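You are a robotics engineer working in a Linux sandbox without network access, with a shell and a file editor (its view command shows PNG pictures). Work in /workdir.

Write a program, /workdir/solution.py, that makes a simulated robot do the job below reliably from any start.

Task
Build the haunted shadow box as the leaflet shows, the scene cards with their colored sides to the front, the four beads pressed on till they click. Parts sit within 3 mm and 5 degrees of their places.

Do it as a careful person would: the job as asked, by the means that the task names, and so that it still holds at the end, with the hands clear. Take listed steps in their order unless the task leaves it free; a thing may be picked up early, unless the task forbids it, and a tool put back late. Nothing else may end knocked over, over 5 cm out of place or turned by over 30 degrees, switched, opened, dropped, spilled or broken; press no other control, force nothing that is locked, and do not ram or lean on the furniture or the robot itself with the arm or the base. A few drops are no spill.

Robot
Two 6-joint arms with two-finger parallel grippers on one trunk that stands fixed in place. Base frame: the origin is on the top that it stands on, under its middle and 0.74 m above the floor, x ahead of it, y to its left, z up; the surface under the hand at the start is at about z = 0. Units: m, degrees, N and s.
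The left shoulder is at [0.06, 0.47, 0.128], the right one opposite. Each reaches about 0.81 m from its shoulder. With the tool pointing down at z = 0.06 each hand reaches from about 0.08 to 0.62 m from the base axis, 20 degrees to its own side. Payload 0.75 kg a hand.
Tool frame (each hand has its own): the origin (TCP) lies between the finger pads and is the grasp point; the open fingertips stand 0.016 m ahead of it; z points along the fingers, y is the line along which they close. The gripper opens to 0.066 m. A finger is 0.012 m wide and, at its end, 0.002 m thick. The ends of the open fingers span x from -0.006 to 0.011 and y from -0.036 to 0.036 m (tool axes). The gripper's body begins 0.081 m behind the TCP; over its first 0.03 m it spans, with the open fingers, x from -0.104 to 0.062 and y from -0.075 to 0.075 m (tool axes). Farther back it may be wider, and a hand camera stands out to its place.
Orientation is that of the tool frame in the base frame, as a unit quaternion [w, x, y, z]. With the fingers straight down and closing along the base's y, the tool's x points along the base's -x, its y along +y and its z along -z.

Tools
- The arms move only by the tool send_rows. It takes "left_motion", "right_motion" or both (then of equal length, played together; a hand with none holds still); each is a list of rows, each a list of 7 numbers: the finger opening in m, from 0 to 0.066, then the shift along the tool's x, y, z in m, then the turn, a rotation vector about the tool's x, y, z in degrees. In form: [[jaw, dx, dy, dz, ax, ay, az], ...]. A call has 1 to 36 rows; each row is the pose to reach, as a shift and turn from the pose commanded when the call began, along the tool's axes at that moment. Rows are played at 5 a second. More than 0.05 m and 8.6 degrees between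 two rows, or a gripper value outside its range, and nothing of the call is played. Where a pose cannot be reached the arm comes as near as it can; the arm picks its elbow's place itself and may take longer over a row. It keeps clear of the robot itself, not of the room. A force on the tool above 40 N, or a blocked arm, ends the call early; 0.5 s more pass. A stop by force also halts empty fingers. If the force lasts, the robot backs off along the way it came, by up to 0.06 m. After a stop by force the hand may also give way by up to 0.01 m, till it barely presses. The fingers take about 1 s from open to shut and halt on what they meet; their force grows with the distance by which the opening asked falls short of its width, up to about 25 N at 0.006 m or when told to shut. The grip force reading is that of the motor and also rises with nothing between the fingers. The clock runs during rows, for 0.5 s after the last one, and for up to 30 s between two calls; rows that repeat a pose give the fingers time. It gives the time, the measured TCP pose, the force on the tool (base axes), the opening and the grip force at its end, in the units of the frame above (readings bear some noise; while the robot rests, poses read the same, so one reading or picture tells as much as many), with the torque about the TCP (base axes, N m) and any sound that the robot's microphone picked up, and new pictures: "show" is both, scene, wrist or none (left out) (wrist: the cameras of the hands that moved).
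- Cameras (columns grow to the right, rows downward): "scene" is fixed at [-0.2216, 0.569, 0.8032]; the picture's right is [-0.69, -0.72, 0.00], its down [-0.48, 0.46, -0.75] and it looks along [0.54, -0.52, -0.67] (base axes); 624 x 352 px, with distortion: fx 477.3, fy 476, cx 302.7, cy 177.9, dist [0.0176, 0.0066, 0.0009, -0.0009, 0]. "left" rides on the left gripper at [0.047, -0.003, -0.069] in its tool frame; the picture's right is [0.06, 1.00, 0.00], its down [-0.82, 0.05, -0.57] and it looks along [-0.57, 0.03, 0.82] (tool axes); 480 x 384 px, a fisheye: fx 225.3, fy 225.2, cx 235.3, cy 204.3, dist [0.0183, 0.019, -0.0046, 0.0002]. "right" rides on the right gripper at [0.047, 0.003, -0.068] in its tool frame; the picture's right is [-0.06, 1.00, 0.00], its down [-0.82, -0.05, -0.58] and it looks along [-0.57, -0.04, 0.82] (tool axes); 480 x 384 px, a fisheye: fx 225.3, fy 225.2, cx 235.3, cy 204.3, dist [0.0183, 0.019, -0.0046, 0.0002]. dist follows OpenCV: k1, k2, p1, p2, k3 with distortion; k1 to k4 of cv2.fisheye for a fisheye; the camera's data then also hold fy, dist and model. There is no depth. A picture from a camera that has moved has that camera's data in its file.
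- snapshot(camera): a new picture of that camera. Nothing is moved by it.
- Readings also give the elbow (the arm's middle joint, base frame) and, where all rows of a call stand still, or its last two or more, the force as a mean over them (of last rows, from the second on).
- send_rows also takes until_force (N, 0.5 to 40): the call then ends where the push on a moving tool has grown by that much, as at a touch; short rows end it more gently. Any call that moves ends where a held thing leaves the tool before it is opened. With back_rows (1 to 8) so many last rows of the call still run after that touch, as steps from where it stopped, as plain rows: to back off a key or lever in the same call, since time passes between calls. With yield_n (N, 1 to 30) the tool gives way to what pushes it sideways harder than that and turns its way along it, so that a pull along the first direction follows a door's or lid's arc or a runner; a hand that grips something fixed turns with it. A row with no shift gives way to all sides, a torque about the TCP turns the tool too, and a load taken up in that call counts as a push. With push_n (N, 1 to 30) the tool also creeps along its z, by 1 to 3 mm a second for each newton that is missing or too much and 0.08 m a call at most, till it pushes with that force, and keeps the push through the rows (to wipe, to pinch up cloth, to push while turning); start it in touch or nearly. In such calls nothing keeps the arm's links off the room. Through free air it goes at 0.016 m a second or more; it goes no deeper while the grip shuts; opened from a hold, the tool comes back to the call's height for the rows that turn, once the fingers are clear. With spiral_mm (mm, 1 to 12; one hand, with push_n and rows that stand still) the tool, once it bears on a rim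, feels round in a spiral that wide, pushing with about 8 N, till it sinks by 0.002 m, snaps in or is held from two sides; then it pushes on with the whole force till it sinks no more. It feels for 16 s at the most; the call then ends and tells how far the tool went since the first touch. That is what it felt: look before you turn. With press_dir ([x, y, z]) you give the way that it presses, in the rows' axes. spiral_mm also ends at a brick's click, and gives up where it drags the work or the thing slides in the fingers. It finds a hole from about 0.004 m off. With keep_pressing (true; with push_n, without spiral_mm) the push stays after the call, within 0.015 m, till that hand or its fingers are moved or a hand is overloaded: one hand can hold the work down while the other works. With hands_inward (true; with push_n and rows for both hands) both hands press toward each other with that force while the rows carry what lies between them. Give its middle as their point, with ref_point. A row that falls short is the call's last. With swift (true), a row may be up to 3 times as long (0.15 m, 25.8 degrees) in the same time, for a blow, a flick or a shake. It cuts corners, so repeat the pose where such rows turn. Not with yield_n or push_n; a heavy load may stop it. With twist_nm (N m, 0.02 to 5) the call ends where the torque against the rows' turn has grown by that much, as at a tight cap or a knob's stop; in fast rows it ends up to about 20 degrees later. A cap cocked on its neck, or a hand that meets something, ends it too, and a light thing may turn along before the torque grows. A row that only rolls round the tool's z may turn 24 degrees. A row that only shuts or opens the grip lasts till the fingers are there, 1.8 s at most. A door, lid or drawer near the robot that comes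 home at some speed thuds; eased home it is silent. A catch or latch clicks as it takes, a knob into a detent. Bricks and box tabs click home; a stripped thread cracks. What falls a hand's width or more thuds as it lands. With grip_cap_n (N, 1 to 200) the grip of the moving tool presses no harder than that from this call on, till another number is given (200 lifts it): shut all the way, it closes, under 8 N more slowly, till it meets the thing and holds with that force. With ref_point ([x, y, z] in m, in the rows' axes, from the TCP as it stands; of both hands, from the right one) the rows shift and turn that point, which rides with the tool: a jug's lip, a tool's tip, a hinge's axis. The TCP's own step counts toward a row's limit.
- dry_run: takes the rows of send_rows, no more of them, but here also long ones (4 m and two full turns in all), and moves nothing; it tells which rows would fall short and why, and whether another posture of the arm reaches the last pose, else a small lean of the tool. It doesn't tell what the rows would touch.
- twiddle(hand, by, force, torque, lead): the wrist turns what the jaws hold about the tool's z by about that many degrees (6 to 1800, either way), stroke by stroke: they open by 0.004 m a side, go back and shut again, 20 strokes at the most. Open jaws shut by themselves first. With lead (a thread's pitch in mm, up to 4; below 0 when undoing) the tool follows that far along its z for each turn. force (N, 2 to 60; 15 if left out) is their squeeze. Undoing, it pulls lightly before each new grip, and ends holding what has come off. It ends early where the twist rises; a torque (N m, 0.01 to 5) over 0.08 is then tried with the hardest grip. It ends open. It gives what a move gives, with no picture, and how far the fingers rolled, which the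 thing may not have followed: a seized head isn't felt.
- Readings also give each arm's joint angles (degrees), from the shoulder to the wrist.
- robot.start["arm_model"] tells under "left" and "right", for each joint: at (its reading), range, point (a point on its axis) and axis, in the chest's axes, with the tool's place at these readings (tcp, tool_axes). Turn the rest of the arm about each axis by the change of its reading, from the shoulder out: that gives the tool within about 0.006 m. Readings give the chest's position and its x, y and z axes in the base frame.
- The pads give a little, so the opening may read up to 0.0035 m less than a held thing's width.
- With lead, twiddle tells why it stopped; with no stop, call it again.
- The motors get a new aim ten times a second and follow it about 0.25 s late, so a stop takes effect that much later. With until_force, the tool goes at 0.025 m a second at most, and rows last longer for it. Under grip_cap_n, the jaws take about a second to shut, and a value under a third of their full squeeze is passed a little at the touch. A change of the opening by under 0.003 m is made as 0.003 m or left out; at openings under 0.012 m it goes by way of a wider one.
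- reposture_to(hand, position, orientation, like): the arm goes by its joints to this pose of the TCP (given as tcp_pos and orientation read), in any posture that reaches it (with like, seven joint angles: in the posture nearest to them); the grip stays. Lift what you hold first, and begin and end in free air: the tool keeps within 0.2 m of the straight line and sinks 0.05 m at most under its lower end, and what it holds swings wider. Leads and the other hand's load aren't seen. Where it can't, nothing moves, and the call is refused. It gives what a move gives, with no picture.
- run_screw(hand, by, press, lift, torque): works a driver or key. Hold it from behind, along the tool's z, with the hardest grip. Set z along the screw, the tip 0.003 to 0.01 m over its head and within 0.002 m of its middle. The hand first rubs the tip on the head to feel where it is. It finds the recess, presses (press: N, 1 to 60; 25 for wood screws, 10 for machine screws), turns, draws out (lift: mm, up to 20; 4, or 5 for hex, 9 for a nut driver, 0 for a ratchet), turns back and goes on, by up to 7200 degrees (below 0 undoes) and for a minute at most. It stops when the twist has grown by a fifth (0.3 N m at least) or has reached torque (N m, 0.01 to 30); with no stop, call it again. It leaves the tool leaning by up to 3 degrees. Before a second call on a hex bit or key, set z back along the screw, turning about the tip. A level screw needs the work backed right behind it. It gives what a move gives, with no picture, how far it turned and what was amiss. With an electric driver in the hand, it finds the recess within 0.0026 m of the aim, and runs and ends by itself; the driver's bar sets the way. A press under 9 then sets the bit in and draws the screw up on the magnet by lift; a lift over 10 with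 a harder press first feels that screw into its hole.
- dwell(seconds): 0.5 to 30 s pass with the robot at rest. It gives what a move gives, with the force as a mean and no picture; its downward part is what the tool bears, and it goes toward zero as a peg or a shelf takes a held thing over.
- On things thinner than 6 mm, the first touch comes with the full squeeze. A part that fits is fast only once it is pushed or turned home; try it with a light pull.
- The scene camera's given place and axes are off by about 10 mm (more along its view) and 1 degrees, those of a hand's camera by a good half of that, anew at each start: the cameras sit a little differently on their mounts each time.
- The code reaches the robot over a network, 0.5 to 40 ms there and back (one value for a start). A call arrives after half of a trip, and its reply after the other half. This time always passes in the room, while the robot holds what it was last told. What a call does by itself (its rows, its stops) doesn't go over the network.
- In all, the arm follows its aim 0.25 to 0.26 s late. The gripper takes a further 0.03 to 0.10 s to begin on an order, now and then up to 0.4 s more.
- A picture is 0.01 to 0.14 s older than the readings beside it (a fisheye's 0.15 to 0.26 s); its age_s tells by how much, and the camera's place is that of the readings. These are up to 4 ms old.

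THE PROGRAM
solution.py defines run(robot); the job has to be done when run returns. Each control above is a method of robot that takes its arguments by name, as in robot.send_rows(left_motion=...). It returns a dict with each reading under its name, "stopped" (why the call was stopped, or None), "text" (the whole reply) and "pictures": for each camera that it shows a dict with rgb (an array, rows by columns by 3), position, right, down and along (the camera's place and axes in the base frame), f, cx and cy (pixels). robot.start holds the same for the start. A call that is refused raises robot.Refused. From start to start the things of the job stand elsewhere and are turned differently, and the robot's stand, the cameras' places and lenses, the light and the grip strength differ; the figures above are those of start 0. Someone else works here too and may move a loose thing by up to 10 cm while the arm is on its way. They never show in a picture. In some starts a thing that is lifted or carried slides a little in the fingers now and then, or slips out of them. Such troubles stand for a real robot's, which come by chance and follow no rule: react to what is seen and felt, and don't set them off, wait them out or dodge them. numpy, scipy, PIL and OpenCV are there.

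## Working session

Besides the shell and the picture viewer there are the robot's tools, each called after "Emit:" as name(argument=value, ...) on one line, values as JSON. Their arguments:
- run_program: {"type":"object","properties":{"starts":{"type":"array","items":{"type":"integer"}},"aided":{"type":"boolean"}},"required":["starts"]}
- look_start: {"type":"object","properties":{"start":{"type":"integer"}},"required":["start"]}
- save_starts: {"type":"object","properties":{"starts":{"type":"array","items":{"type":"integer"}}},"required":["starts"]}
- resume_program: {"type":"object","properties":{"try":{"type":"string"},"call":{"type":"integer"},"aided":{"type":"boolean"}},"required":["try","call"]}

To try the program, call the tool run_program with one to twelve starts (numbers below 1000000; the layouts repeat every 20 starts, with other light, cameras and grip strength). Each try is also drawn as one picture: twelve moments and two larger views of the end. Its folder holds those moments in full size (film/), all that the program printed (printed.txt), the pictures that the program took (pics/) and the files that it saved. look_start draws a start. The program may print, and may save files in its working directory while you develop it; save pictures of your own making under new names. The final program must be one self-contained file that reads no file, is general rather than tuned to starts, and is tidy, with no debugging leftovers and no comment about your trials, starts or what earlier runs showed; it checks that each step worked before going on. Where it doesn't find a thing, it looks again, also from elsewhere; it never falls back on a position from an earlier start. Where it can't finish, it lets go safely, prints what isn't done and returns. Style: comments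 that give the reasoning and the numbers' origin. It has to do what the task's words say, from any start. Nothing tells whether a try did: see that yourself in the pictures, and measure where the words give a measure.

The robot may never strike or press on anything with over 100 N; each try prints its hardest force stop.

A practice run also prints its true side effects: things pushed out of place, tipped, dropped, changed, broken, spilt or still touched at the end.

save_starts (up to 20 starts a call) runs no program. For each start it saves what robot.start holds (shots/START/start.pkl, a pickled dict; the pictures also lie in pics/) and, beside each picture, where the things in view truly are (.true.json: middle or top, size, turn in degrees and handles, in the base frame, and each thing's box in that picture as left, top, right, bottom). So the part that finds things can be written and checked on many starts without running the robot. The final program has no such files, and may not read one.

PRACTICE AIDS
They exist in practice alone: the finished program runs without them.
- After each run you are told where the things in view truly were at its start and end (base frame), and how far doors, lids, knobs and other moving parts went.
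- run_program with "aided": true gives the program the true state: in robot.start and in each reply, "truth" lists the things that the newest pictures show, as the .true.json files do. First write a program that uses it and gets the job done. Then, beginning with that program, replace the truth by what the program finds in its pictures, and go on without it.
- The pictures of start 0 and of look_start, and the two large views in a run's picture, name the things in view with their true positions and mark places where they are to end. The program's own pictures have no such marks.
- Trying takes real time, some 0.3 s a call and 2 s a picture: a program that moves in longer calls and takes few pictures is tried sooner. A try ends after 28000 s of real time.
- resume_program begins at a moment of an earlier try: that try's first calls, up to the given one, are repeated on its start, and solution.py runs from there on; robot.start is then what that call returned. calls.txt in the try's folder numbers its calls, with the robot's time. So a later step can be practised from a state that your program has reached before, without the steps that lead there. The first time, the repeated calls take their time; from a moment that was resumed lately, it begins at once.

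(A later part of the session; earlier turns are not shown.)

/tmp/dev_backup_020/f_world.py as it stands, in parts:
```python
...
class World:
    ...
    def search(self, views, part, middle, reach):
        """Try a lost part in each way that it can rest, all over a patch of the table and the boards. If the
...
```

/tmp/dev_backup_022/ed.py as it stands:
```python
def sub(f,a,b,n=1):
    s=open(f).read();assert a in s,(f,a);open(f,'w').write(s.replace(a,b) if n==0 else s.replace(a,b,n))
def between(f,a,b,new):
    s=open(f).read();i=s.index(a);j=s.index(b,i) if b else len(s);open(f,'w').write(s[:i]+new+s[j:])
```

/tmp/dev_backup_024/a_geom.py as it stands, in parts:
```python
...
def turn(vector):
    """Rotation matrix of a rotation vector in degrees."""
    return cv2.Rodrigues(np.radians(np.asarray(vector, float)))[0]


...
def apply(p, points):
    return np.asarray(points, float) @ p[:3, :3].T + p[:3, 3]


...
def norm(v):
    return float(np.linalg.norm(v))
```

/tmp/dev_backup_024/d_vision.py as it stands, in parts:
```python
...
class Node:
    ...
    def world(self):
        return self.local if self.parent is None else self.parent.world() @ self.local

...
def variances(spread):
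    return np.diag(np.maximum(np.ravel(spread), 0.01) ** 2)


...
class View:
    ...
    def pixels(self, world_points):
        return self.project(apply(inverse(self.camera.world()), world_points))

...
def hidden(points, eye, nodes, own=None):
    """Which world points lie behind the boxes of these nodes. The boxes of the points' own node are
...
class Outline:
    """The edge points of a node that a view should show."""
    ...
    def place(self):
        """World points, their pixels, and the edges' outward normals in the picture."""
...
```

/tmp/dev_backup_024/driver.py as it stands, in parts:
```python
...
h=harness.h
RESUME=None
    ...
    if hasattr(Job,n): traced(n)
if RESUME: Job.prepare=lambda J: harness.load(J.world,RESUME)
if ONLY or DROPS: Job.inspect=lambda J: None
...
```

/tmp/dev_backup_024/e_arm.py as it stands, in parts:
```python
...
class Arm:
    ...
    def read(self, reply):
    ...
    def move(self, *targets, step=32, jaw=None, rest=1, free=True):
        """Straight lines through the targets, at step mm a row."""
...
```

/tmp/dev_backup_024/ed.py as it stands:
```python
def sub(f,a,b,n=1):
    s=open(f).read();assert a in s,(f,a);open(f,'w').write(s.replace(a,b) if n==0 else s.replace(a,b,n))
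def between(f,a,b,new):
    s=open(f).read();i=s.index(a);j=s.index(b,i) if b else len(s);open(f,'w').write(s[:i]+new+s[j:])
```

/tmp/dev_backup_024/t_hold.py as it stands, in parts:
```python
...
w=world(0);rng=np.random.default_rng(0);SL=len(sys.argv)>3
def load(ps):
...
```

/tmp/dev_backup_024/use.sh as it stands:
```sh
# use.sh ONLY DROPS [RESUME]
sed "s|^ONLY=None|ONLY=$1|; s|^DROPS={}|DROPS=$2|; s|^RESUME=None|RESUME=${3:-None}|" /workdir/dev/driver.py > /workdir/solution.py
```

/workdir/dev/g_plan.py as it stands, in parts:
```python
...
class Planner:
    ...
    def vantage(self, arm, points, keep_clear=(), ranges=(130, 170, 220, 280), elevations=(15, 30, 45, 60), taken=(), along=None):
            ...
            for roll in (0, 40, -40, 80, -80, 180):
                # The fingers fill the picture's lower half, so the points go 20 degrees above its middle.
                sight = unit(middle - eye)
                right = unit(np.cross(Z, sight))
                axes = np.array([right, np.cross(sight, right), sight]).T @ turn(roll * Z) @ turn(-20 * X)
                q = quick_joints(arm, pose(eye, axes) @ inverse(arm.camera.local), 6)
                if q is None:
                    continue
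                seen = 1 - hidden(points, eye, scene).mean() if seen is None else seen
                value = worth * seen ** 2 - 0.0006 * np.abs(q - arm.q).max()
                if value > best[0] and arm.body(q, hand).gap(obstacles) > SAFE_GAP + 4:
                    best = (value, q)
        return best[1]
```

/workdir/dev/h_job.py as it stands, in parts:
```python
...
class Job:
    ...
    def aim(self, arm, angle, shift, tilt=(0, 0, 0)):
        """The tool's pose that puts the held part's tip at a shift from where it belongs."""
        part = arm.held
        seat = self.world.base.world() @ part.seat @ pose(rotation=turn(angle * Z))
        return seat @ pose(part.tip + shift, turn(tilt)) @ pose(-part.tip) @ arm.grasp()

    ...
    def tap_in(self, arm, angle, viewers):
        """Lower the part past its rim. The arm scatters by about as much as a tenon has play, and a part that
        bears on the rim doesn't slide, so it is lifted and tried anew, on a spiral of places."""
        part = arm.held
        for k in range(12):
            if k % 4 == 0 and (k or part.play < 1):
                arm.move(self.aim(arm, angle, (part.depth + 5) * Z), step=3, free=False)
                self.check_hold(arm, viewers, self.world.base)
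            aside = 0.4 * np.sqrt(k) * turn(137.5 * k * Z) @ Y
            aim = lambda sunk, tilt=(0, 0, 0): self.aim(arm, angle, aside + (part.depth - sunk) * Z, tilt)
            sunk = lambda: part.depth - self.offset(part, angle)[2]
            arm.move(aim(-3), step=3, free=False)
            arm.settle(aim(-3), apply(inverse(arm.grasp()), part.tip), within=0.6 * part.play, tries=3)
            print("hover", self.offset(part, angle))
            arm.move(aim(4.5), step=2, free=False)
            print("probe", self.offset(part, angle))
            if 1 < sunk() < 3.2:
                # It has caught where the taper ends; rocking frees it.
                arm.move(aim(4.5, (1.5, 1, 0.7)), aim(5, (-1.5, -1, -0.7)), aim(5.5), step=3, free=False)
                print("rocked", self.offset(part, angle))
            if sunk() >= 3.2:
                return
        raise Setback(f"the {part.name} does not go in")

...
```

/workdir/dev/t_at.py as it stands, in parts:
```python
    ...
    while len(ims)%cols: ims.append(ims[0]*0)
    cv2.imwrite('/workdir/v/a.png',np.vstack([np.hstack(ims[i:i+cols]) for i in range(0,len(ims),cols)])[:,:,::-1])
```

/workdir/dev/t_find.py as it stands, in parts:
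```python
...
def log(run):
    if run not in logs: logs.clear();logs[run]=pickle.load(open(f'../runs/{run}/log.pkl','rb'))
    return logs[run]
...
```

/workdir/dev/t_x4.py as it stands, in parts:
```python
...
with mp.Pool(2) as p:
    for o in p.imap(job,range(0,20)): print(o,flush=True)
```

```bash
cd /workdir/dev; python3 - <<'E'
from ed import *
sub('g_plan.py','''seen = 1 - hidden(points, eye, scene).mean() if''','''seen = 1 - hidden(points - 2 * sight, eye, scene).mean() if''')
E
sed -i 's/range(0,20))/(0,3,8,12))/' t_x4.py; OMP_NUM_THREADS=1 timeout 570 python3 t_x4.py; cd ..; for s in 52 55; do awk '/===== cat/,/===== bat/' runs/024_start$s/dbg.txt | grep "^hover\|^probe\|^rocked\|^seen\|^slid\|^cat\|^STEP\|^grip\|^end" | cut -c1-90; echo; done
```

```text
0: wall d170 c0.58 r30,41 1s | ghost d130 c0.77 r20,35 0s | ghost d130 c0.89 r14,20 0s | cat d130 c0.74 r27,41 1s | cat d130 c0.88 r14,21 0s
3: wall d220 c0.69 r18,13 1s | pumpkin d130 c0.77 r22,24 0s | pumpkin d130 c0.81 r30,47 0s | ghost d130 c0.77 r20,35 0s | ghost d130 c0.90 r14,19 0s | bat d130 c0.77 r21,13 0s | bat d130 c0.91 r26,51 0s
8: wall d220 c0.69 r18,13 1s | ghost d130 c0.77 r20,35 0s | ghost d130 c0.89 r14,20 0s | bat d130 c0.77 r21,13 0s | bat d130 c0.91 r26,51 0s
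12: wall d170 c0.77 r35,27 1s
STEP pick cat [533] pic 162  
grip cat 18.599999999999998 19.2 19.9
slid [ 0.37  0.12 -0.18  0.21 -0.38  0.01]
slid [ 0.17  0.05 -0.13 -0.18  0.31 -0.13]
hover [-0.45  0.91 15.6   0.28  0.05  0.22]
probe [ 1.33  0.73 13.83  0.45 -0.44  0.05]
hover [-0.48  0.44 16.48  0.05 -0.09  0.03]
probe [ 1.2   1.32 13.71  0.35 -0.46  0.02]
hover [ 0.68  0.09 16.78 -0.11 -0.3   0.16]
probe [ 1.9   1.12 13.61  0.19 -0.52  0.17]
hover [-0.98  0.08 17.14 -0.16  0.22 -0.  ]
probe [ 0.32  1.8  13.26  0.09 -0.05  0.07]
slid [-3.84 -0.17 -1.92 -1.13 -2.17 -1.76]
hover [ 0.35 -0.78 17.77 -0.01  0.04  0.07]
probe [ 1.9   0.15 13.36  0.23 -0.37  0.35]
hover [ 0.96  0.99 16.97  0.16 -0.14 -0.17]
probe [ 1.98  1.74 13.27  0.42 -0.33 -0.1 ]
hover [-1.51  0.34 18.09  0.1  -0.15  0.24]
probe [-0.89  0.68 13.26  0.32 -0.26  0.1 ]
hover [ 0.76 -0.8  16.91 -0.28 -0.29 -0.05]
probe [ 1.07 -0.53 12.98 -0.18 -0.39 -0.13]
rocked [ 2.8   0.94 12.64  0.1  -0.29  0.11]
slid [  0.39  -0.43  -0.38   0.11 -13.08   0.98]
hover [-0.62  0.81 16.35 -0.08 -0.12 -0.01]
probe [ 0.5   2.44 13.66  0.23 -0.29  0.2 ]
hover [-0.55 -1.02 16.34  0.03 -0.1  -0.06]
probe [ 0.29  0.18 13.66  0.39 -0.32  0.22]
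hover [ 1.26  0.36 16.66 -0.09 -0.28  0.12]
probe [ 2.18  1.38 13.73  0.24 -0.52 -0.16]
hover [-1.1   0.18 17.24 -0.38  0.1  -0.04]
probe [ 0.62  1.47 13.52  0.14 -0.56 -0.12]
cat: the cat does not go in
slid [ 0.35 -0.12  0.2  -0.68  2.89 -0.52]
slid [ 0.16 -0.13 -0.04 -1.    0.52 -0.12]
hover [ 0.41  0.43 17.33 -0.29  0.05  0.2 ]
probe [ 1.06 -0.44  9.93 -0.1  -0.26 -0.03]
slid [-0.13 -0.14 -0.05 -0.06  0.31 -0.03]
seen [ 0.76  0.18  3.99  0.15 -0.6  -0.13]
slid [-0.13 -0.16 -0.06 -0.02  0.02 -0.12]
seen [ 0.59  0.32  3.17  0.12 -0.31  0.02]
end [-0.03 -0.28  0.66  0.03  0.25  0.15] (np.float64(0.8448275862068966), 58) 0.669698822

STEP pick cat [544] pic 160  
grip cat 18.5 19.2 33.4
slid [ 0.54  0.01 -0.92 -1.4   1.74  0.02]
slid [ 0.02  0.07 -0.12 -0.98 -0.13 -0.07]
hover [ 0.12 -0.03 17.99 -0.05  0.09  0.08]
probe [ 1.65  0.94 13.99  0.12 -0.36  0.11]
hover [-0.12 -0.64 17.67 -0.01 -0.06  0.05]
probe [ 1.03  0.95 13.99  0.22 -0.33  0.17]
hover [-0.56  0.97 16.6   0.14  0.17  0.33]
probe [ 0.75  2.01 14.    0.58 -0.18  0.11]
hover [-1.04 -0.06 16.7   0.01  0.19  0.09]
probe [ 1.09  1.87 13.8   0.31 -0.15  0.11]
slid [-0.64 -0.33  0.97  5.15 -5.21 -2.23]
hover [-0.6  -1.43 17.08  0.05  0.23 -0.02]
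probe [ 0.27 -0.43 13.41  0.19 -0.01 -0.15]
hover [ 0.41  0.28 17.98 -0.28  0.14  0.09]
probe [ 1.13  1.5  13.5  -0.08 -0.2   0.03]
hover [-1.12  0.12 17.67  0.1   0.12  0.  ]
probe [-0.09  0.97 13.39  0.21 -0.25  0.07]
hover [ 0.96 -0.77 16.87  0.28  0.12  0.02]
probe [ 1.56  0.24 13.49  0.31 -0.15 -0.03]
slid [ 0.12  0.03 -0.3  -3.25  1.84  0.55]
hover [-0.61  0.02 17.59 -0.32 -0.11 -0.05]
probe [ 0.94  0.69 12.03 -0.17 -0.37  0.05]
rocked [ 0.66  0.33  9.87 -0.21 -0.2  -0.23]
slid [-5.46  0.35 -2.01  5.11  6.7  -3.49]
seen [-0.05  3.46  2.12  4.19 -6.9   4.82]
cat: the cat has caught on the way in
STEP hand_over right [612] pic 172  
slid [ 5.76 -0.17  1.85 -6.76 -6.9   2.64]
cat: the cat has slid in the fingers
STEP examine right [619] pic 174  
slid [ 0.02 -0.14 -0.72 -0.39 -1.82 -0.39]
slid [-0.03  0.03 -0.06 -0.73 -0.1  -0.2 ]
slid [ 0.07  0.01 -0.   -0.27  0.18 -0.12]
hover [-0.18  0.16 17.15  0.19  0.06  0.03]
probe [ 0.65  0.3  12.39  0.18 -0.14 -0.12]
rocked [ 0.38 -0.01  8.45 -0.05  0.07  0.05]
slid [-0.05  0.02 -0.02 -0.26 -0.23 -0.15]
seen [ 0.18 -0.2   0.57 -0.32  0.18  0.16]
end [-0.19 -0.01 -0.03  0.03  0.15  0.12] (np.float64(0.8823529411764706), 51) 0.460432638
```

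```bash
cd /workdir; cat > dev/taps.py <<'E'
import re,glob,sys,collections
R=collections.defaultdict(list)
for d in sorted(sum([glob.glob(f'/workdir/runs/{r}_*') for r in sys.argv[1:]],[])):
    T=open(d+'/dbg.txt').read()
    for k,sec in re.findall(r'checkpoint (\d+) call \d+\n(.*?)(?=checkpoint|\Z)',T,re.S):
        R[re.search(r'===== (.*)',sec)[1].split()[-1]].append(len(re.findall(r'^hover',sec,re.M)))
for k,v in R.items(): print(k,dict(sorted(collections.Counter(v).items())))
E
python3 dev/taps.py 019 024; for d in runs/024_*; do echo -n "$(basename $d | cut -c10-) "; awk '/===== cat/,/===== bat/' $d/dbg.txt | grep -m2 "^hover\|^probe" | tr '\n' ' ' | tr -s ' '; awk '/===== cat/,/===== bat/' $d/dbg.txt | grep -c "^hover"; done
```

```text
candle {1: 48}
wall {1: 42, 2: 4, 3: 1, 4: 1}
card {1: 118, 2: 2}
roof {1: 24}
bead {1: 90, 2: 4, 3: 1, 4: 1}
pumpkin {1: 22, 2: 2}
ghost {1: 20, 2: 2, 3: 1, 4: 1}
cat {1: 20, 2: 2, 10: 1, 13: 1}
bat {1: 23, 11: 1}
44 hover [ 0.12 0.02 17.45 0. 0.04 0.01] probe [ 2.81 0.77 14.25 0.04 -0.51 0.25] 2
45 hover [-0.15 0.15 17.6 -0.03 0.08 0.15] probe [-0.17 0.08 9.91 -0.03 -0.14 0.2 ] 1
46 hover [-0.28 -0.54 18.07 -0.27 0.04 0.3 ] probe [ 0.6 -0.97 9.78 -0.38 -0.11 -0.14] 1
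47 hover [-0.33 0.24 18.65 0.03 0.08 -0.11] probe [-0.26 -0.33 9.78 -0.08 0.1 0.14] 1
48 hover [ 0.75 -0.32 17.42 -0.16 0.1 -0.13] probe [-0.16 -0.55 10.84 -0.1 0.15 -0.19] 1
49 hover [-0.7 -0.14 17.05 -0.01 0.09 0.13] probe [ 0.37 -0.56 9.45 -0.23 -0.14 -0.05] 1
50 hover [ 0.28 0.04 16.55 0.27 -0.04 0.04] probe [ 0.36 -0.15 9.96 0.11 -0.14 -0.22] 1
51 hover [ 0.18 0.24 17.58 0.21 -0.06 -0.12] probe [-0.08 -0.73 9.24 0.03 0.01 -0.04] 1
52 hover [-0.45 0.91 15.6 0.28 0.05 0.22] probe [ 1.33 0.73 13.83 0.45 -0.44 0.05] 13
53 hover [-0.28 0.64 17.95 0.07 -0.1 0.23] probe [ 0.41 -0.71 10.01 -0.18 -0.16 -0.17] 1
54 hover [ 0.05 -0.86 16.07 -0.06 -0.17 -0.16] probe [-0.24 0.67 8.58 0.2 -0.02 -0.01] 1
55 hover [ 0.12 -0.03 17.99 -0.05 0.09 0.08] probe [ 1.65 0.94 13.99 0.12 -0.36 0.11] 10
```

```bash
cd /workdir; for s in 52 55; do awk '/===== cat/,/===== bat/' runs/024_start$s/dbg.txt | grep -A3 "fit pics" | grep "fit pics\|pinch" | sed 's/candle:[^ ]* //g; s/wall:[^ ]* //g; s/[a-z]* card:[^ ]* //g; s/bead:[^ ]* //g' | cut -c1-120 | head -12; done; cat > dev/t_crop.py <<'E'
"""crop fit pictures round a part: t_crop.py "[(run,[pics],k)]" half_mm cols px [raw]"""
import sys,pickle,glob
A=sys.argv[:];del sys.argv[1:]
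from t_hold import *
ims=[];half,cols,px=float(A[2]),int(A[3]),int(A[4])
for run,pics,k in eval(A[1]):
    L=pickle.load(open(f'../runs/{run}/log.pkl','rb'))
    for i in pics:
        v=load([L[i]])[0];part=w.parts[k];P=apply(part.world(),part.middle);c=v.pixels(P[None])[0];d=norm(v.camera.world()[:3,3]-P);r=half*v.focal[0]/d;s=px/2/r
        im=cv2.warpAffine(L[i]['rgb'],np.array([[-s,0,px/2+s*c[0]],[0,-s,px/2+s*c[1]]]),(px,px),flags=cv2.INTER_CUBIC);im=np.clip((im/255.)**.6*290,0,255).astype(np.uint8)
        for n,col in ((part,(0,255,0)),(w.base,(0,255,255))):
            for p in Outline(v,n,w.scene).place()[1]: cv2.circle(im,tuple(np.int32((c-p)*s+px/2)),1,col,-1)
        cv2.putText(im,f"{run[-7:]} {i} {L[i]['hand']} d{d:.0f}",(5,15),0,.5,(255,255,0),1);ims.append(im)
while len(ims)%cols: ims.append(ims[0]*0)
cv2.imwrite('/workdir/v/a.png',np.vstack([np.hstack(ims[i:i+cols]) for i in range(0,len(ims),cols)])[:,:,::-1])
E
cd dev; OMP_NUM_THREADS=1 python3 t_crop.py "[('024_start52',[165,166,167,168,169,170],16),('024_start55',[163,164,165,166,167,168],16)]" 45 4 340
```

```text
  [535] fit pics [162] tray:1.00/52 bat:1.00/28 cat:0.87/30
  [545] fit pics [163, 164] base:0.92/109 roof:0.90/42 pumpkin:0.85/54 ghost:0.90/81 cat:0.81/53
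       pinch [ 0.37  0.12 -0.18  0.21 -0.38  0.01] +- [0.3  0.44 0.42 1.16 0.71 1.49]
  [549] fit pics [165, 166] base:0.87/94 roof:0.96/23 pumpkin:0.88/52 ghost:0.86/78 cat:0.85/52
       pinch [ 0.17  0.05 -0.13 -0.18  0.31 -0.13] +- [0.25 0.39 0.37 0.97 0.51 1.27]
  [569] fit pics [167, 168] base:0.92/100 roof:0.91/22 pumpkin:0.89/53 ghost:0.85/73 cat:0.89/56
       pinch [ 0.07 -0.05 -0.27 -0.13  0.05  0.05] +- [0.37 0.38 0.43 0.97 0.52 1.26]
  [589] fit pics [169, 170] base:0.82/87 roof:0.92/24 pumpkin:0.95/43 ghost:0.86/73 cat:0.81/54
       pinch [ 0.   -0.11 -0.07 -0.29  0.14 -0.09] +- [0.22 0.38 0.71 1.3  1.75 1.26]
  [607] fit pics [171] base:0.98/91 roof:0.76/90 pumpkin:0.91/33 ghost:0.92/50
  [610] fit pics [172, 173] base:0.93/138 roof:0.79/68 pumpkin:0.97/32 ghost:0.87/82 cat:0.86/42
       pinch [ 0.35 -0.12  0.2  -0.68  2.89 -0.52] +- [0.19 0.42 0.67 1.58 1.   1.03]
  [546] fit pics [160] tray:0.96/47 bat:1.00/28 cat:0.93/30
  [553] fit pics [161] base:0.78/69 wall:0.93/30
  [557] fit pics [162, 163] base:0.96/89 roof:0.68/79 pumpkin:0.91/43 ghost:0.90/82 cat:0.78/45
       pinch [ 0.54  0.01 -0.92 -1.4   1.74  0.02] +- [0.31 0.4  0.74 1.34 1.64 1.32]
  [563] fit pics [164, 165] base:0.87/77 roof:0.75/75 pumpkin:0.94/31 ghost:0.96/49 cat:0.87/39
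       pinch [ 0.02  0.07 -0.12 -0.98 -0.13 -0.07] +- [0.42 0.39 0.77 1.52 1.56 1.24]
  [582] fit pics [166, 167] base:0.97/70 roof:0.80/75 pumpkin:0.87/31 ghost:0.98/49 cat:0.95/39
       pinch [-0.14 -0.02  0.05  0.52 -0.26  0.92] +- [0.83 0.49 0.93 1.98 1.97 1.32]
  [601] fit pics [168, 169] base:0.89/92 roof:0.73/62 pumpkin:0.94/47 ghost:0.88/94 cat:0.82/50
       pinch [ 0.12  0.03 -0.3  -3.25  1.84  0.55] +- [0.31 0.41 0.53 1.06 0.42 1.2 ]
  [610] fit pics [170, 171] base:0.92/62 roof:0.73/63 pumpkin:0.87/31 ghost:0.96/49 cat:0.95/22
       pinch [-0.2  -0.    0.2   0.33  0.02 -0.51] +- [0.71 0.5  1.07 2.18 1.82 1.29]
```

View /workdir/v/a.png

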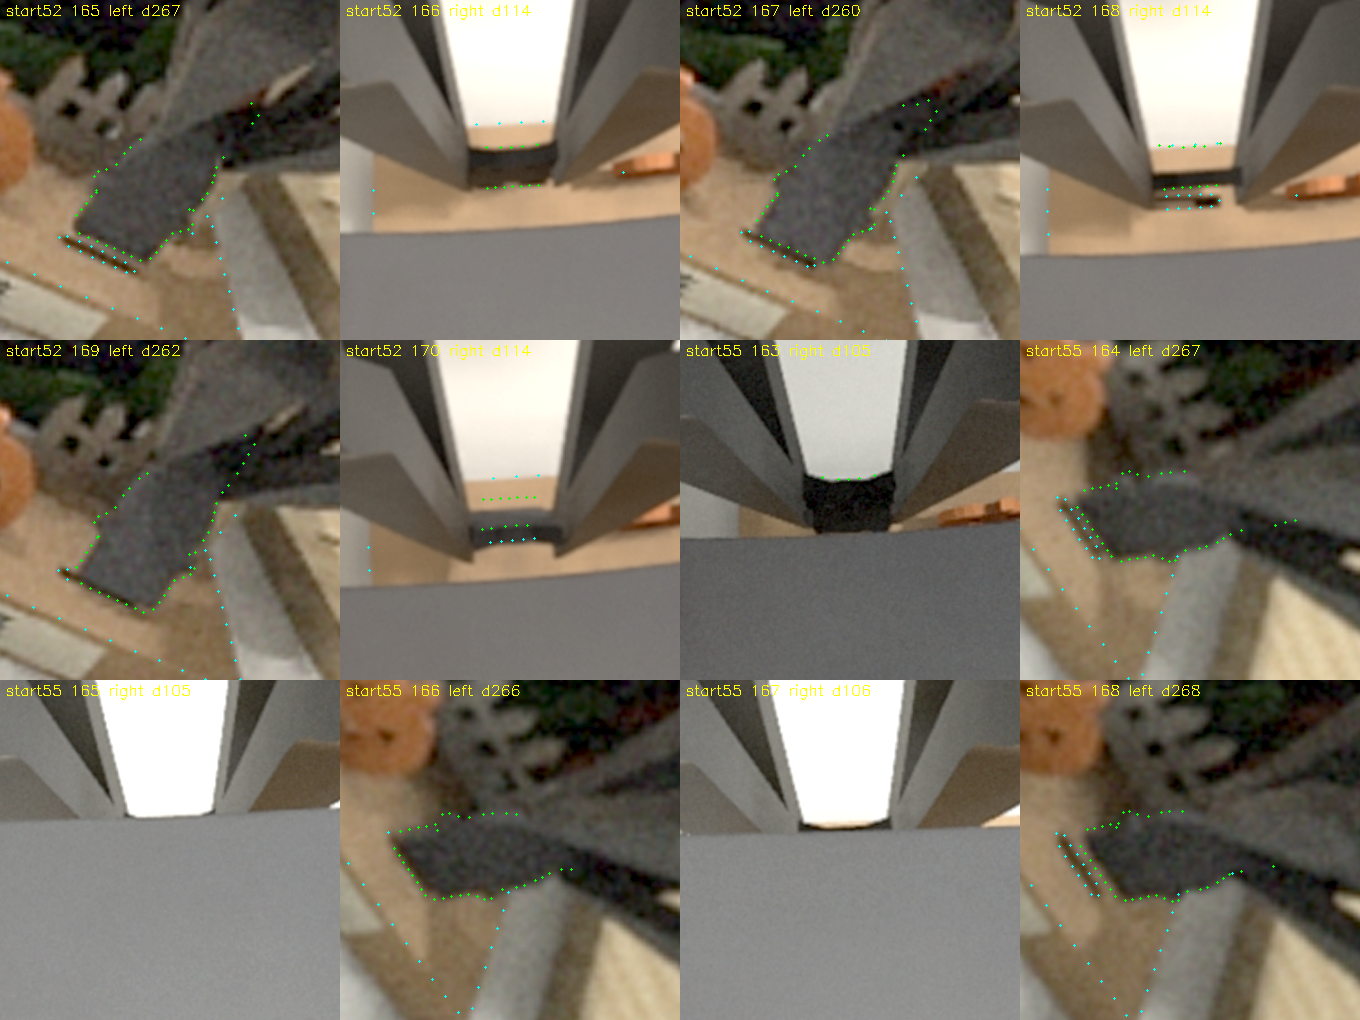

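```bash
cd /workdir/dev; python3 - <<'E'
from ed import *
sub('h_job.py','''            if k % 4 == 0 and (k or part.play < 1):
                arm.move(self.aim(arm, angle, (part.depth + 5) * Z), step=3, free=False)
''','''            # A tap that misses can turn a part that is held by its edges by ten degrees between the pads.
            swung = k > 0 and arm.grip.swivel.any()
            if swung or k % 4 == 0 and (k or part.play < 1):
                arm.move(self.aim(arm, angle, (part.depth + 5 + 7 * swung) * Z), step=3, free=False)
                part.doubt = part.doubt + variances([0, 0, 0, 0, 5 * swung, 0])
''')
sub('driver.py','''if RESUME: Job''','''MISS=0
if MISS:
    h.inject=None;_aim=Job.aim;_tap=Job.tap_in
    def tap(J,arm,*a):
        if isinstance(arm.held,Figure) and not hasattr(arm.held,'missed'): arm.held.missed=1;h.inject=MISS*turn(h.rng.uniform(0,360)*Z)@X;print('dbg inject',h.inject)
        return _tap(J,arm,*a)
    Job.tap_in=tap
    Job.aim=lambda J,arm,angle,shift,tilt=(0,0,0):_aim(J,arm,angle,shift+(0 if h.inject is None else h.inject),tilt)
    def pr(*a,**k):
        if a[0]=='probe': h.inject=None
        print(*a,**k)
    h_job.print=pr
if RESUME: Job''')
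E
sh use.sh "[2,9,14,15,16,17]" {}; sed -i 's/^MISS=0/MISS=2.2/' ../solution.py
```

```text
(no output)
```

Emit:
run_program(starts=[0,3,8,12,14,15,11,6], aided=true)

```text
start 0: the program ran to its end; ended at 444 s after 288 calls; force stops 0; side effects: none; picture: runs/025_start0/film.png
truly, at the start (base frame, m): shadow box base middle [0.336, -0.047, 0.073], turned -86.0 degrees; grooved wall middle [0.261, 0.33, 0.067], turned -90.0 degrees; grooved wall middle [0.385, 0.33, 0.067], turned -90.0 degrees; white scene card middle [0.371, 0.195, 0.059], turned -90.0 degrees; green scene card middle [0.231, 0.195, 0.059], turned -90.0 degrees; black scene card middle [0.415, 0.195, 0.059], turned -90.0 degrees; purple scene card middle [0.323, 0.195, 0.059], turned -90.0 degrees; blue scene card middle [0.277, 0.195, 0.059], turned -90.0 degrees; battery candle middle [0.364, -0.415, 0.041], turned -82.0 degrees; battery candle middle [0.432, -0.406, 0.041], turned -82.0 degrees; shadow box roof middle [0.372, -0.277, 0.032], turned -82.0 degrees; ghost figure middle [0.283, -0.351, 0.032], turned -82.0 degrees; pumpkin figure middle [0.266, -0.226, 0.03], turned -82.0 degrees; cat figure middle [0.275, -0.288, 0.034], turned -82.0 degrees; bat figure middle [0.292, -0.418, 0.027], turned -82.0 degrees; cap bead middle [0.217, -0.242, 0.028], turned 98.0 degrees
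truly, at the end (base frame, m): shadow box base middle [0.336, -0.047, 0.073], turned -86.0 degrees; grooved wall middle [0.342, -0.127, 0.07], turned 94.0 degrees; grooved wall middle [0.385, 0.33, 0.067], turned -90.0 degrees; white scene card middle [0.371, 0.195, 0.059], turned -90.0 degrees; green scene card middle [0.231, 0.195, 0.059], turned -90.0 degrees; black scene card middle [0.415, 0.195, 0.059], turned -90.0 degrees; purple scene card middle [0.323, 0.195, 0.059], turned -90.0 degrees; blue scene card middle [0.277, 0.195, 0.059], turned -90.0 degrees; battery candle middle [0.364, -0.415, 0.041], turned -82.0 degrees; battery candle middle [0.432, -0.406, 0.041], turned -82.0 degrees; shadow box roof middle [0.337, -0.047, 0.146], turned -86.0 degrees; cat figure middle [0.255, -0.104, 0.037], turned -86.0 degrees; bat figure middle [0.337, -0.047, 0.166], turned -86.0 degrees; shadow box leaflet middle [0.587, -0.032, 0.133], turned -89.0 degrees; trimmings rack middle [0.326, -0.318, 0.01], turned -82.0 degrees; scene rack middle [0.323, 0.235, 0.01], turned -90.0 degrees

start 3: the program ran to its end; ended at 523 s after 311 calls; force stops 0; side effects: none; picture: runs/025_start3/film.png
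truly, at the start (base frame, m): shadow box base middle [0.292, -0.031, 0.073], turned -82.0 degrees; grooved wall middle [0.261, 0.33, 0.067], turned -90.0 degrees; grooved wall middle [0.385, 0.33, 0.067], turned -90.0 degrees; white scene card middle [0.371, 0.195, 0.059], turned -90.0 degrees; green scene card middle [0.231, 0.195, 0.059], turned -90.0 degrees; black scene card middle [0.415, 0.195, 0.059], turned -90.0 degrees; purple scene card middle [0.323, 0.195, 0.059], turned -90.0 degrees; blue scene card middle [0.277, 0.195, 0.059], turned -90.0 degrees; battery candle middle [0.336, -0.4, 0.041], turned -93.0 degrees; battery candle middle [0.404, -0.403, 0.041], turned -93.0 degrees; shadow box roof middle [0.369, -0.265, 0.032], turned -93.0 degrees; ghost figure middle [0.268, -0.322, 0.032], turned -93.0 degrees; pumpkin figure middle [0.274, -0.196, 0.03], turned -93.0 degrees; cat figure middle [0.271, -0.258, 0.034], turned -93.0 degrees; bat figure middle [0.265, -0.389, 0.027], turned -93.0 degrees; cap bead middle [0.223, -0.202, 0.028], turned 87.0 degrees
truly, at the end (base frame, m): shadow box base middle [0.319, -0.02, 0.073], turned -83.0 degrees; grooved wall middle [0.329, -0.099, 0.07], turned 97.0 degrees; grooved wall middle [0.385, 0.33, 0.067], turned -90.0 degrees; white scene card middle [0.371, 0.195, 0.059], turned -90.0 degrees; green scene card middle [0.231, 0.195, 0.059], turned -90.0 degrees; black scene card middle [0.415, 0.195, 0.059], turned -90.0 degrees; purple scene card middle [0.323, 0.195, 0.059], turned -90.0 degrees; blue scene card middle [0.277, 0.195, 0.059], turned -90.0 degrees; battery candle middle [0.336, -0.4, 0.041], turned -93.0 degrees; battery candle middle [0.404, -0.403, 0.041], turned -93.0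 degrees; shadow box roof middle [0.319, -0.019, 0.146], turned -83.0 degrees; ghost figure middle [0.229, 0.022, 0.035], turned -83.0 degrees; pumpkin figure middle [0.235, -0.03, 0.033], turned -83.0 degrees; cat figure middle [0.241, -0.081, 0.037], turned -83.0 degrees; bat figure middle [0.319, -0.019, 0.166], turned -83.0 degrees; cap bead middle [0.214, -0.382, 0.028], turned 87.0 degrees

start 8: the program ran to its end; ended at 508 s after 304 calls; force stops 0; side effects: none; picture: runs/025_start8/film.png
truly, at the start (base frame, m): shadow box base middle [0.329, -0.036, 0.073], turned -84.0 degrees; grooved wall middle [0.261, 0.33, 0.067], turned -90.0 degrees; grooved wall middle [0.385, 0.33, 0.067], turned -90.0 degrees; white scene card middle [0.371, 0.195, 0.059], turned -90.0 degrees; green scene card middle [0.231, 0.195, 0.059], turned -90.0 degrees; black scene card middle [0.415, 0.195, 0.059], turned -90.0 degrees; purple scene card middle [0.323, 0.195, 0.059], turned -90.0 degrees; blue scene card middle [0.277, 0.195, 0.059], turned -90.0 degrees; battery candle middle [0.333, -0.413, 0.041], turned -94.0 degrees; battery candle middle [0.401, -0.418, 0.041], turned -94.0 degrees; shadow box roof middle [0.369, -0.279, 0.032], turned -94.0 degrees; ghost figure middle [0.267, -0.333, 0.032], turned -94.0 degrees; pumpkin figure middle [0.276, -0.207, 0.03], turned -94.0 degrees; cat figure middle [0.271, -0.27, 0.034], turned -94.0 degrees; bat figure middle [0.262, -0.401, 0.027], turned -94.0 degrees; cap bead middle [0.224, -0.213, 0.028], turned 86.0 degrees
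truly, at the end (base frame, m): shadow box base middle [0.329, -0.036, 0.073], turned -84.0 degrees; grooved wall middle [0.337, -0.116, 0.07], turned 96.0 degrees; grooved wall middle [0.385, 0.33, 0.067], turned -90.0 degrees; white scene card middle [0.371, 0.195, 0.059], turned -90.0 degrees; green scene card middle [0.231, 0.195, 0.059], turned -90.0 degrees; black scene card middle [0.415, 0.195, 0.059], turned -90.0 degrees; purple scene card middle [0.323, 0.195, 0.059], turned -90.0 degrees; blue scene card middle [0.277, 0.195, 0.059], turned -90.0 degrees; battery candle middle [0.333, -0.413, 0.041], turned -94.0 degrees; battery candle middle [0.401, -0.418, 0.041], turned -94.0 degrees; shadow box roof middle [0.33, -0.036, 0.146], turned -84.0 degrees; ghost figure middle [0.239, 0.006, 0.035], turned -84.0 degrees; pumpkin figure middle [0.245, -0.045, 0.033], turned -84.0 degrees; cat figure middle [0.25, -0.097, 0.037], turned -84.0 degrees; bat figure middle [0.33, -0.036, 0.166], turned -84.0 degrees; cap bead middle [0.224, -0.213, 0.028], turned 86.0 degrees

start 12: the program ran to its end; ended at 417 s after 274 calls; force stops 0; side effects: none; picture: runs/025_start12/film.png
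truly, at the start (base frame, m): shadow box base middle [0.343, -0.045, 0.073], turned -102.0 degrees; grooved wall middle [0.311, 0.33, 0.067], turned -90.0 degrees; grooved wall middle [0.435, 0.33, 0.067], turned -90.0 degrees; white scene card middle [0.421, 0.195, 0.059], turned -90.0 degrees; green scene card middle [0.281, 0.195, 0.059], turned -90.0 degrees; black scene card middle [0.465, 0.195, 0.059], turned -90.0 degrees; purple scene card middle [0.373, 0.195, 0.059], turned -90.0 degrees; blue scene card middle [0.327, 0.195, 0.059], turned -90.0 degrees; battery candle middle [0.398, -0.427, 0.041], turned -90.0 degrees; battery candle middle [0.466, -0.427, 0.041], turned -90.0 degrees; shadow box roof middle [0.424, -0.291, 0.032], turned -90.0 degrees; ghost figure middle [0.326, -0.352, 0.032], turned -90.0 degrees; pumpkin figure middle [0.326, -0.226, 0.03], turned -90.0 degrees; cat figure middle [0.326, -0.289, 0.034], turned -90.0 degrees; bat figure middle [0.326, -0.42, 0.027], turned -90.0 degrees; cap bead middle [0.275, -0.235, 0.028], turned 90.0 degrees
truly, at the end (base frame, m): shadow box base middle [0.343, -0.045, 0.073], turned -102.0 degrees; grooved wall middle [0.327, -0.124, 0.07], turned 78.0 degrees; grooved wall middle [0.435, 0.33, 0.067], turned -90.0 degrees; white scene card middle [0.421, 0.195, 0.059], turned -90.0 degrees; green scene card middle [0.281, 0.195, 0.059], turned -90.0 degrees; black scene card middle [0.465, 0.195, 0.059], turned -90.0 degrees; purple scene card middle [0.373, 0.195, 0.059], turned -90.0 degrees; blue scene card middle [0.327, 0.195, 0.059], turned -90.0 degrees; battery candle middle [0.398, -0.427, 0.041], turned -90.0 degrees; battery candle middle [0.466, -0.427, 0.041], turned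 -90.0 degrees; shadow box roof middle [0.343, -0.045, 0.146], turned -102.0 degrees; ghost figure middle [0.271, 0.023, 0.035], turned -101.0 degrees; pumpkin figure middle [0.26, -0.028, 0.033], turned -102.0 degrees; cat figure middle [0.25, -0.079, 0.037], turned -102.0 degrees; bat figure middle [0.343, -0.044, 0.166], turned -102.0 degrees; cap bead middle [0.275, -0.235, 0.028], turned 90.0 degrees

start 14: the program ran to its end; ended at 440 s after 284 calls; force stops 0; side effects: none; picture: runs/025_start14/film.png
truly, at the start (base frame, m): shadow box base middle [0.31, -0.041, 0.073], turned -77.0 degrees; grooved wall middle [0.261, 0.33, 0.067], turned -90.0 degrees; grooved wall middle [0.385, 0.33, 0.067], turned -90.0 degrees; white scene card middle [0.371, 0.195, 0.059], turned -90.0 degrees; green scene card middle [0.231, 0.195, 0.059], turned -90.0 degrees; black scene card middle [0.415, 0.195, 0.059], turned -90.0 degrees; purple scene card middle [0.323, 0.195, 0.059], turned -90.0 degrees; blue scene card middle [0.277, 0.195, 0.059], turned -90.0 degrees; battery candle middle [0.35, -0.441, 0.041], turned -91.0 degrees; battery candle middle [0.418, -0.442, 0.041], turned -91.0 degrees; shadow box roof middle [0.378, -0.305, 0.032], turned -91.0 degrees; ghost figure middle [0.279, -0.365, 0.032], turned -91.0 degrees; pumpkin figure middle [0.281, -0.239, 0.03], turned -91.0 degrees; cat figure middle [0.28, -0.302, 0.034], turned -91.0 degrees; bat figure middle [0.278, -0.433, 0.027], turned -91.0 degrees; cap bead middle [0.23, -0.247, 0.028], turned 89.0 degrees
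truly, at the end (base frame, m): shadow box base middle [0.31, -0.041, 0.073], turned -77.0 degrees; grooved wall middle [0.328, -0.119, 0.07], turned 103.0 degrees; grooved wall middle [0.385, 0.33, 0.067], turned -90.0 degrees; white scene card middle [0.371, 0.195, 0.059], turned -90.0 degrees; green scene card middle [0.231, 0.195, 0.059], turned -90.0 degrees; black scene card middle [0.415, 0.195, 0.059], turned -90.0 degrees; purple scene card middle [0.323, 0.195, 0.059], turned -90.0 degrees; blue scene card middle [0.277, 0.195, 0.059], turned -90.0 degrees; battery candle middle [0.35, -0.441, 0.041], turned -91.0 degrees; battery candle middle [0.418, -0.442, 0.041], turned -91.0 degrees; shadow box roof middle [0.309, -0.04, 0.146], turned -77.0 degrees; ghost figure middle [0.216, -0.01, 0.035], turned -77.0 degrees; pumpkin figure middle [0.227, -0.06, 0.033], turned -77.0 degrees; cat figure middle [0.239, -0.111, 0.037], turned -78.0 degrees; bat figure middle [0.309, -0.04, 0.166], turned -77.0 degrees; shadow box leaflet middle [0.598, -0.016, 0.133], turned -89.0 degrees

start 15: the program ran to its end; ended at 572 s after 338 calls; force stops 0; side effects: none; picture: runs/025_start15/film.png
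truly, at the start (base frame, m): shadow box base middle [0.323, -0.019, 0.073], turned -88.0 degrees; grooved wall middle [0.261, 0.34, 0.067], turned -87.0 degrees; grooved wall middle [0.385, 0.345, 0.067], turned -87.0 degrees; white scene card middle [0.377, 0.21, 0.059], turned -87.0 degrees; green scene card middle [0.237, 0.204, 0.059], turned -87.0 degrees; black scene card middle [0.421, 0.212, 0.059], turned -87.0 degrees; purple scene card middle [0.329, 0.208, 0.059], turned -87.0 degrees; blue scene card middle [0.283, 0.206, 0.059], turned -87.0 degrees; battery candle middle [0.346, -0.422, 0.041], turned -91.0 degrees; battery candle middle [0.414, -0.423, 0.041], turned -91.0 degrees; shadow box roof middle [0.375, -0.286, 0.032], turned -91.0 degrees; ghost figure middle [0.276, -0.345, 0.032], turned -91.0 degrees; pumpkin figure middle [0.278, -0.219, 0.03], turned -91.0 degrees; cat figure middle [0.277, -0.282, 0.034], turned -91.0 degrees; bat figure middle [0.274, -0.413, 0.027], turned -91.0 degrees; cap bead middle [0.227, -0.227, 0.028], turned 89.0 degrees
truly, at the end (base frame, m): shadow box base middle [0.323, -0.019, 0.073], turned -88.0 degrees; grooved wall middle [0.325, -0.099, 0.07], turned 92.0 degrees; grooved wall middle [0.385, 0.345, 0.067], turned -87.0 degrees; white scene card middle [0.377, 0.21, 0.059], turned -87.0 degrees; green scene card middle [0.237, 0.204, 0.059], turned -87.0 degrees; black scene card middle [0.421, 0.212, 0.059], turned -87.0 degrees; purple scene card middle [0.329, 0.208, 0.059], turned -87.0 degrees; blue scene card middle [0.283, 0.206, 0.059], turned -87.0 degrees; battery candle middle [0.346, -0.422, 0.041], turned -91.0 degrees; battery candle middle [0.414, -0.423, 0.041], turned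 -91.0 degrees; shadow box roof middle [0.322, -0.018, 0.146], turned -88.0 degrees; ghost figure middle [0.236, 0.031, 0.035], turned -88.0 degrees; pumpkin figure middle [0.238, -0.021, 0.033], turned -88.0 degrees; cat figure middle [0.239, -0.073, 0.037], turned -88.0 degrees; bat figure middle [0.322, -0.018, 0.166], turned -88.0 degrees; cap bead middle [0.224, -0.347, 0.028], turned 89.0 degrees

start 11: the program ran to its end; ended at 495 s after 297 calls; force stops 0; side effects: none; picture: runs/025_start11/film.png
truly, at the start (base frame, m): shadow box base middle [0.315, -0.038, 0.073], turned -81.0 degrees; grooved wall middle [0.271, 0.334, 0.067], turned -96.0 degrees; grooved wall middle [0.394, 0.322, 0.067], turned -96.0 degrees; white scene card middle [0.367, 0.189, 0.059], turned -96.0 degrees; green scene card middle [0.228, 0.203, 0.059], turned -96.0 degrees; black scene card middle [0.411, 0.185, 0.059], turned -96.0 degrees; purple scene card middle [0.32, 0.194, 0.059], turned -96.0 degrees; blue scene card middle [0.274, 0.198, 0.059], turned -96.0 degrees; battery candle middle [0.333, -0.43, 0.041], turned -99.0 degrees; battery candle middle [0.4, -0.441, 0.041], turned -99.0 degrees; shadow box roof middle [0.379, -0.3, 0.032], turned -99.0 degrees; ghost figure middle [0.273, -0.345, 0.032], turned -99.0 degrees; pumpkin figure middle [0.293, -0.22, 0.03], turned -99.0 degrees; cat figure middle [0.283, -0.283, 0.034], turned -99.0 degrees; bat figure middle [0.263, -0.412, 0.027], turned -99.0 degrees; cap bead middle [0.241, -0.221, 0.028], turned 81.0 degrees
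truly, at the end (base frame, m): shadow box base middle [0.315, -0.038, 0.073], turned -81.0 degrees; grooved wall middle [0.327, -0.117, 0.07], turned 99.0 degrees; grooved wall middle [0.394, 0.322, 0.067], turned -96.0 degrees; white scene card middle [0.367, 0.189, 0.059], turned -96.0 degrees; green scene card middle [0.228, 0.203, 0.059], turned -96.0 degrees; black scene card middle [0.411, 0.185, 0.059], turned -96.0 degrees; purple scene card middle [0.32, 0.194, 0.059], turned -96.0 degrees; blue scene card middle [0.274, 0.198, 0.059], turned -96.0 degrees; battery candle middle [0.333, -0.43, 0.041], turned -99.0 degrees; battery candle middle [0.4, -0.441, 0.041], turned -99.0 degrees; shadow box roof middle [0.315, -0.038, 0.146], turned -81.0 degrees; cat figure middle [0.239, -0.102, 0.037], turned -81.0 degrees; bat figure middle [0.315, -0.038, 0.166], turned -81.0 degrees; cap bead middle [0.241, -0.221, 0.028], turned 81.0 degrees; cap bead middle [0.232, -0.281, 0.028], turned 81.0 degrees; cap bead middle [0.222, -0.34, 0.028], turned 81.0 degrees

start 6: the program ran to its end; ended at 617 s after 357 calls; force stops 0; side effects: none; picture: runs/025_start6/film.png
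truly, at the start (base frame, m): shadow box base middle [0.296, -0.038, 0.073], turned -94.0 degrees; grooved wall middle [0.277, 0.334, 0.067], turned -96.0 degrees; grooved wall middle [0.4, 0.321, 0.067], turned -96.0 degrees; white scene card middle [0.371, 0.188, 0.059], turned -96.0 degrees; green scene card middle [0.232, 0.203, 0.059], turned -96.0 degrees; black scene card middle [0.415, 0.183, 0.059], turned -96.0 degrees; purple scene card middle [0.324, 0.193, 0.059], turned -96.0 degrees; blue scene card middle [0.278, 0.198, 0.059], turned -96.0 degrees; battery candle middle [0.356, -0.4, 0.041], turned -89.0 degrees; battery candle middle [0.424, -0.399, 0.041], turned -89.0 degrees; shadow box roof middle [0.38, -0.263, 0.032], turned -89.0 degrees; ghost figure middle [0.283, -0.327, 0.032], turned -89.0 degrees; pumpkin figure middle [0.28, -0.2, 0.03], turned -89.0 degrees; cat figure middle [0.282, -0.263, 0.034], turned -89.0 degrees; bat figure middle [0.284, -0.394, 0.027], turned -89.0 degrees; cap bead middle [0.23, -0.21, 0.028], turned 91.0 degrees
truly, at the end (base frame, m): shadow box base middle [0.296, -0.038, 0.073], turned -94.0 degrees; grooved wall middle [0.291, -0.118, 0.07], turned 86.0 degrees; grooved wall middle [0.4, 0.321, 0.067], turned -96.0 degrees; white scene card middle [0.371, 0.188, 0.059], turned -96.0 degrees; green scene card middle [0.232, 0.203, 0.059], turned -96.0 degrees; black scene card middle [0.415, 0.183, 0.059], turned -96.0 degrees; purple scene card middle [0.324, 0.193, 0.059], turned -96.0 degrees; blue scene card middle [0.278, 0.198, 0.059], turned -96.0 degrees; battery candle middle [0.356, -0.4, 0.041], turned -89.0 degrees; battery candle middle [0.424, -0.399, 0.041], turned -89.0 degrees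; shadow box roof middle [0.296, -0.037, 0.146], turned -94.0 degrees; ghost figure middle [0.215, 0.02, 0.035], turned -93.0 degrees; pumpkin figure middle [0.211, -0.032, 0.033], turned -94.0 degrees; cat figure middle [0.208, -0.083, 0.037], turned -94.0 degrees; bat figure middle [0.296, -0.037, 0.166], turned -94.0 degrees; cap bead middle [0.23, -0.21, 0.028], turned 91.0 degrees
```

```bash
cd /workdir; python3 dev/taps.py 025; for d in runs/025_*; do echo "== $d"; grep -v "^  \[\|^      \|^grip\|^hover\|^probe\|^seen\|^end\|^press\|^checkpoint\|^rocked\|^slid\|^=====\|^STEP pick\|^STEP hand_over\|heard.*snap\|inject\|^calls\|is built" $d/dbg.txt | cut -c1-130; done; grep -h -A12 "STEP hand_over" runs/025_*/dbg.txt | grep "^slid" | tr -d '[]' | awk '{n=sqrt($2^2+$3^2+$4^2+$5^2+$6^2+$7^2); printf "%.1f ",n}'
```

```text
wall {1: 7, 3: 1}
roof {1: 8}
pumpkin {1: 2, 2: 6}
ghost {1: 1, 2: 6, 3: 1}
cat {1: 3, 2: 5}
bat {1: 1, 2: 6, 3: 1}
== runs/025_start0
== runs/025_start11
ghost: there is no free route for the left arm
== runs/025_start12
== runs/025_start14
== runs/025_start15
[34] send_rows: stopped in row 7 (left hand): the held thing left the tool; the commanded pose is now the measured one | left join
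wall: the left arm stopped in row 7 (left hand): the held thing left the tool; the commanded pose is now the measured one
STEP find wall [36] pic 13  
dbg [266. 360.  27.] 0.63 [13 49 78 37] [231. 360.  69.] [ 1. -0. -0.]
== runs/025_start3
wall: the wall has slid in the fingers
roof: the roof has slid in the fingers
ghost: the base has moved
STEP examine right [191] pic 62  
== runs/025_start6
ghost: there is no free route for the left arm
ghost: the ghost has slid in the fingers
STEP examine right [220] pic 67  
ghost: the ghost has slid in the fingers
ghost: there is no free route for the left arm
[300] send_rows: None | right joints allow a turn about the tool's z of: [260.0, -80.0] heard: thud 
== runs/025_start8
ghost: there is no free route for the left arm
0.9 0.7 1.3 0.2 1.2 0.5 1.0 0.3 0.5 1.1 0.4 0.8 1.8 0.7 0.7 0.9 1.5 1.0 0.6 3.4 1.7 1.1 0.6 0.5 0.7 1.7 1.0 1.1 1.1 5.4 0.5 0.4 0.4 1.1 0.8 1.3 0.7 
```

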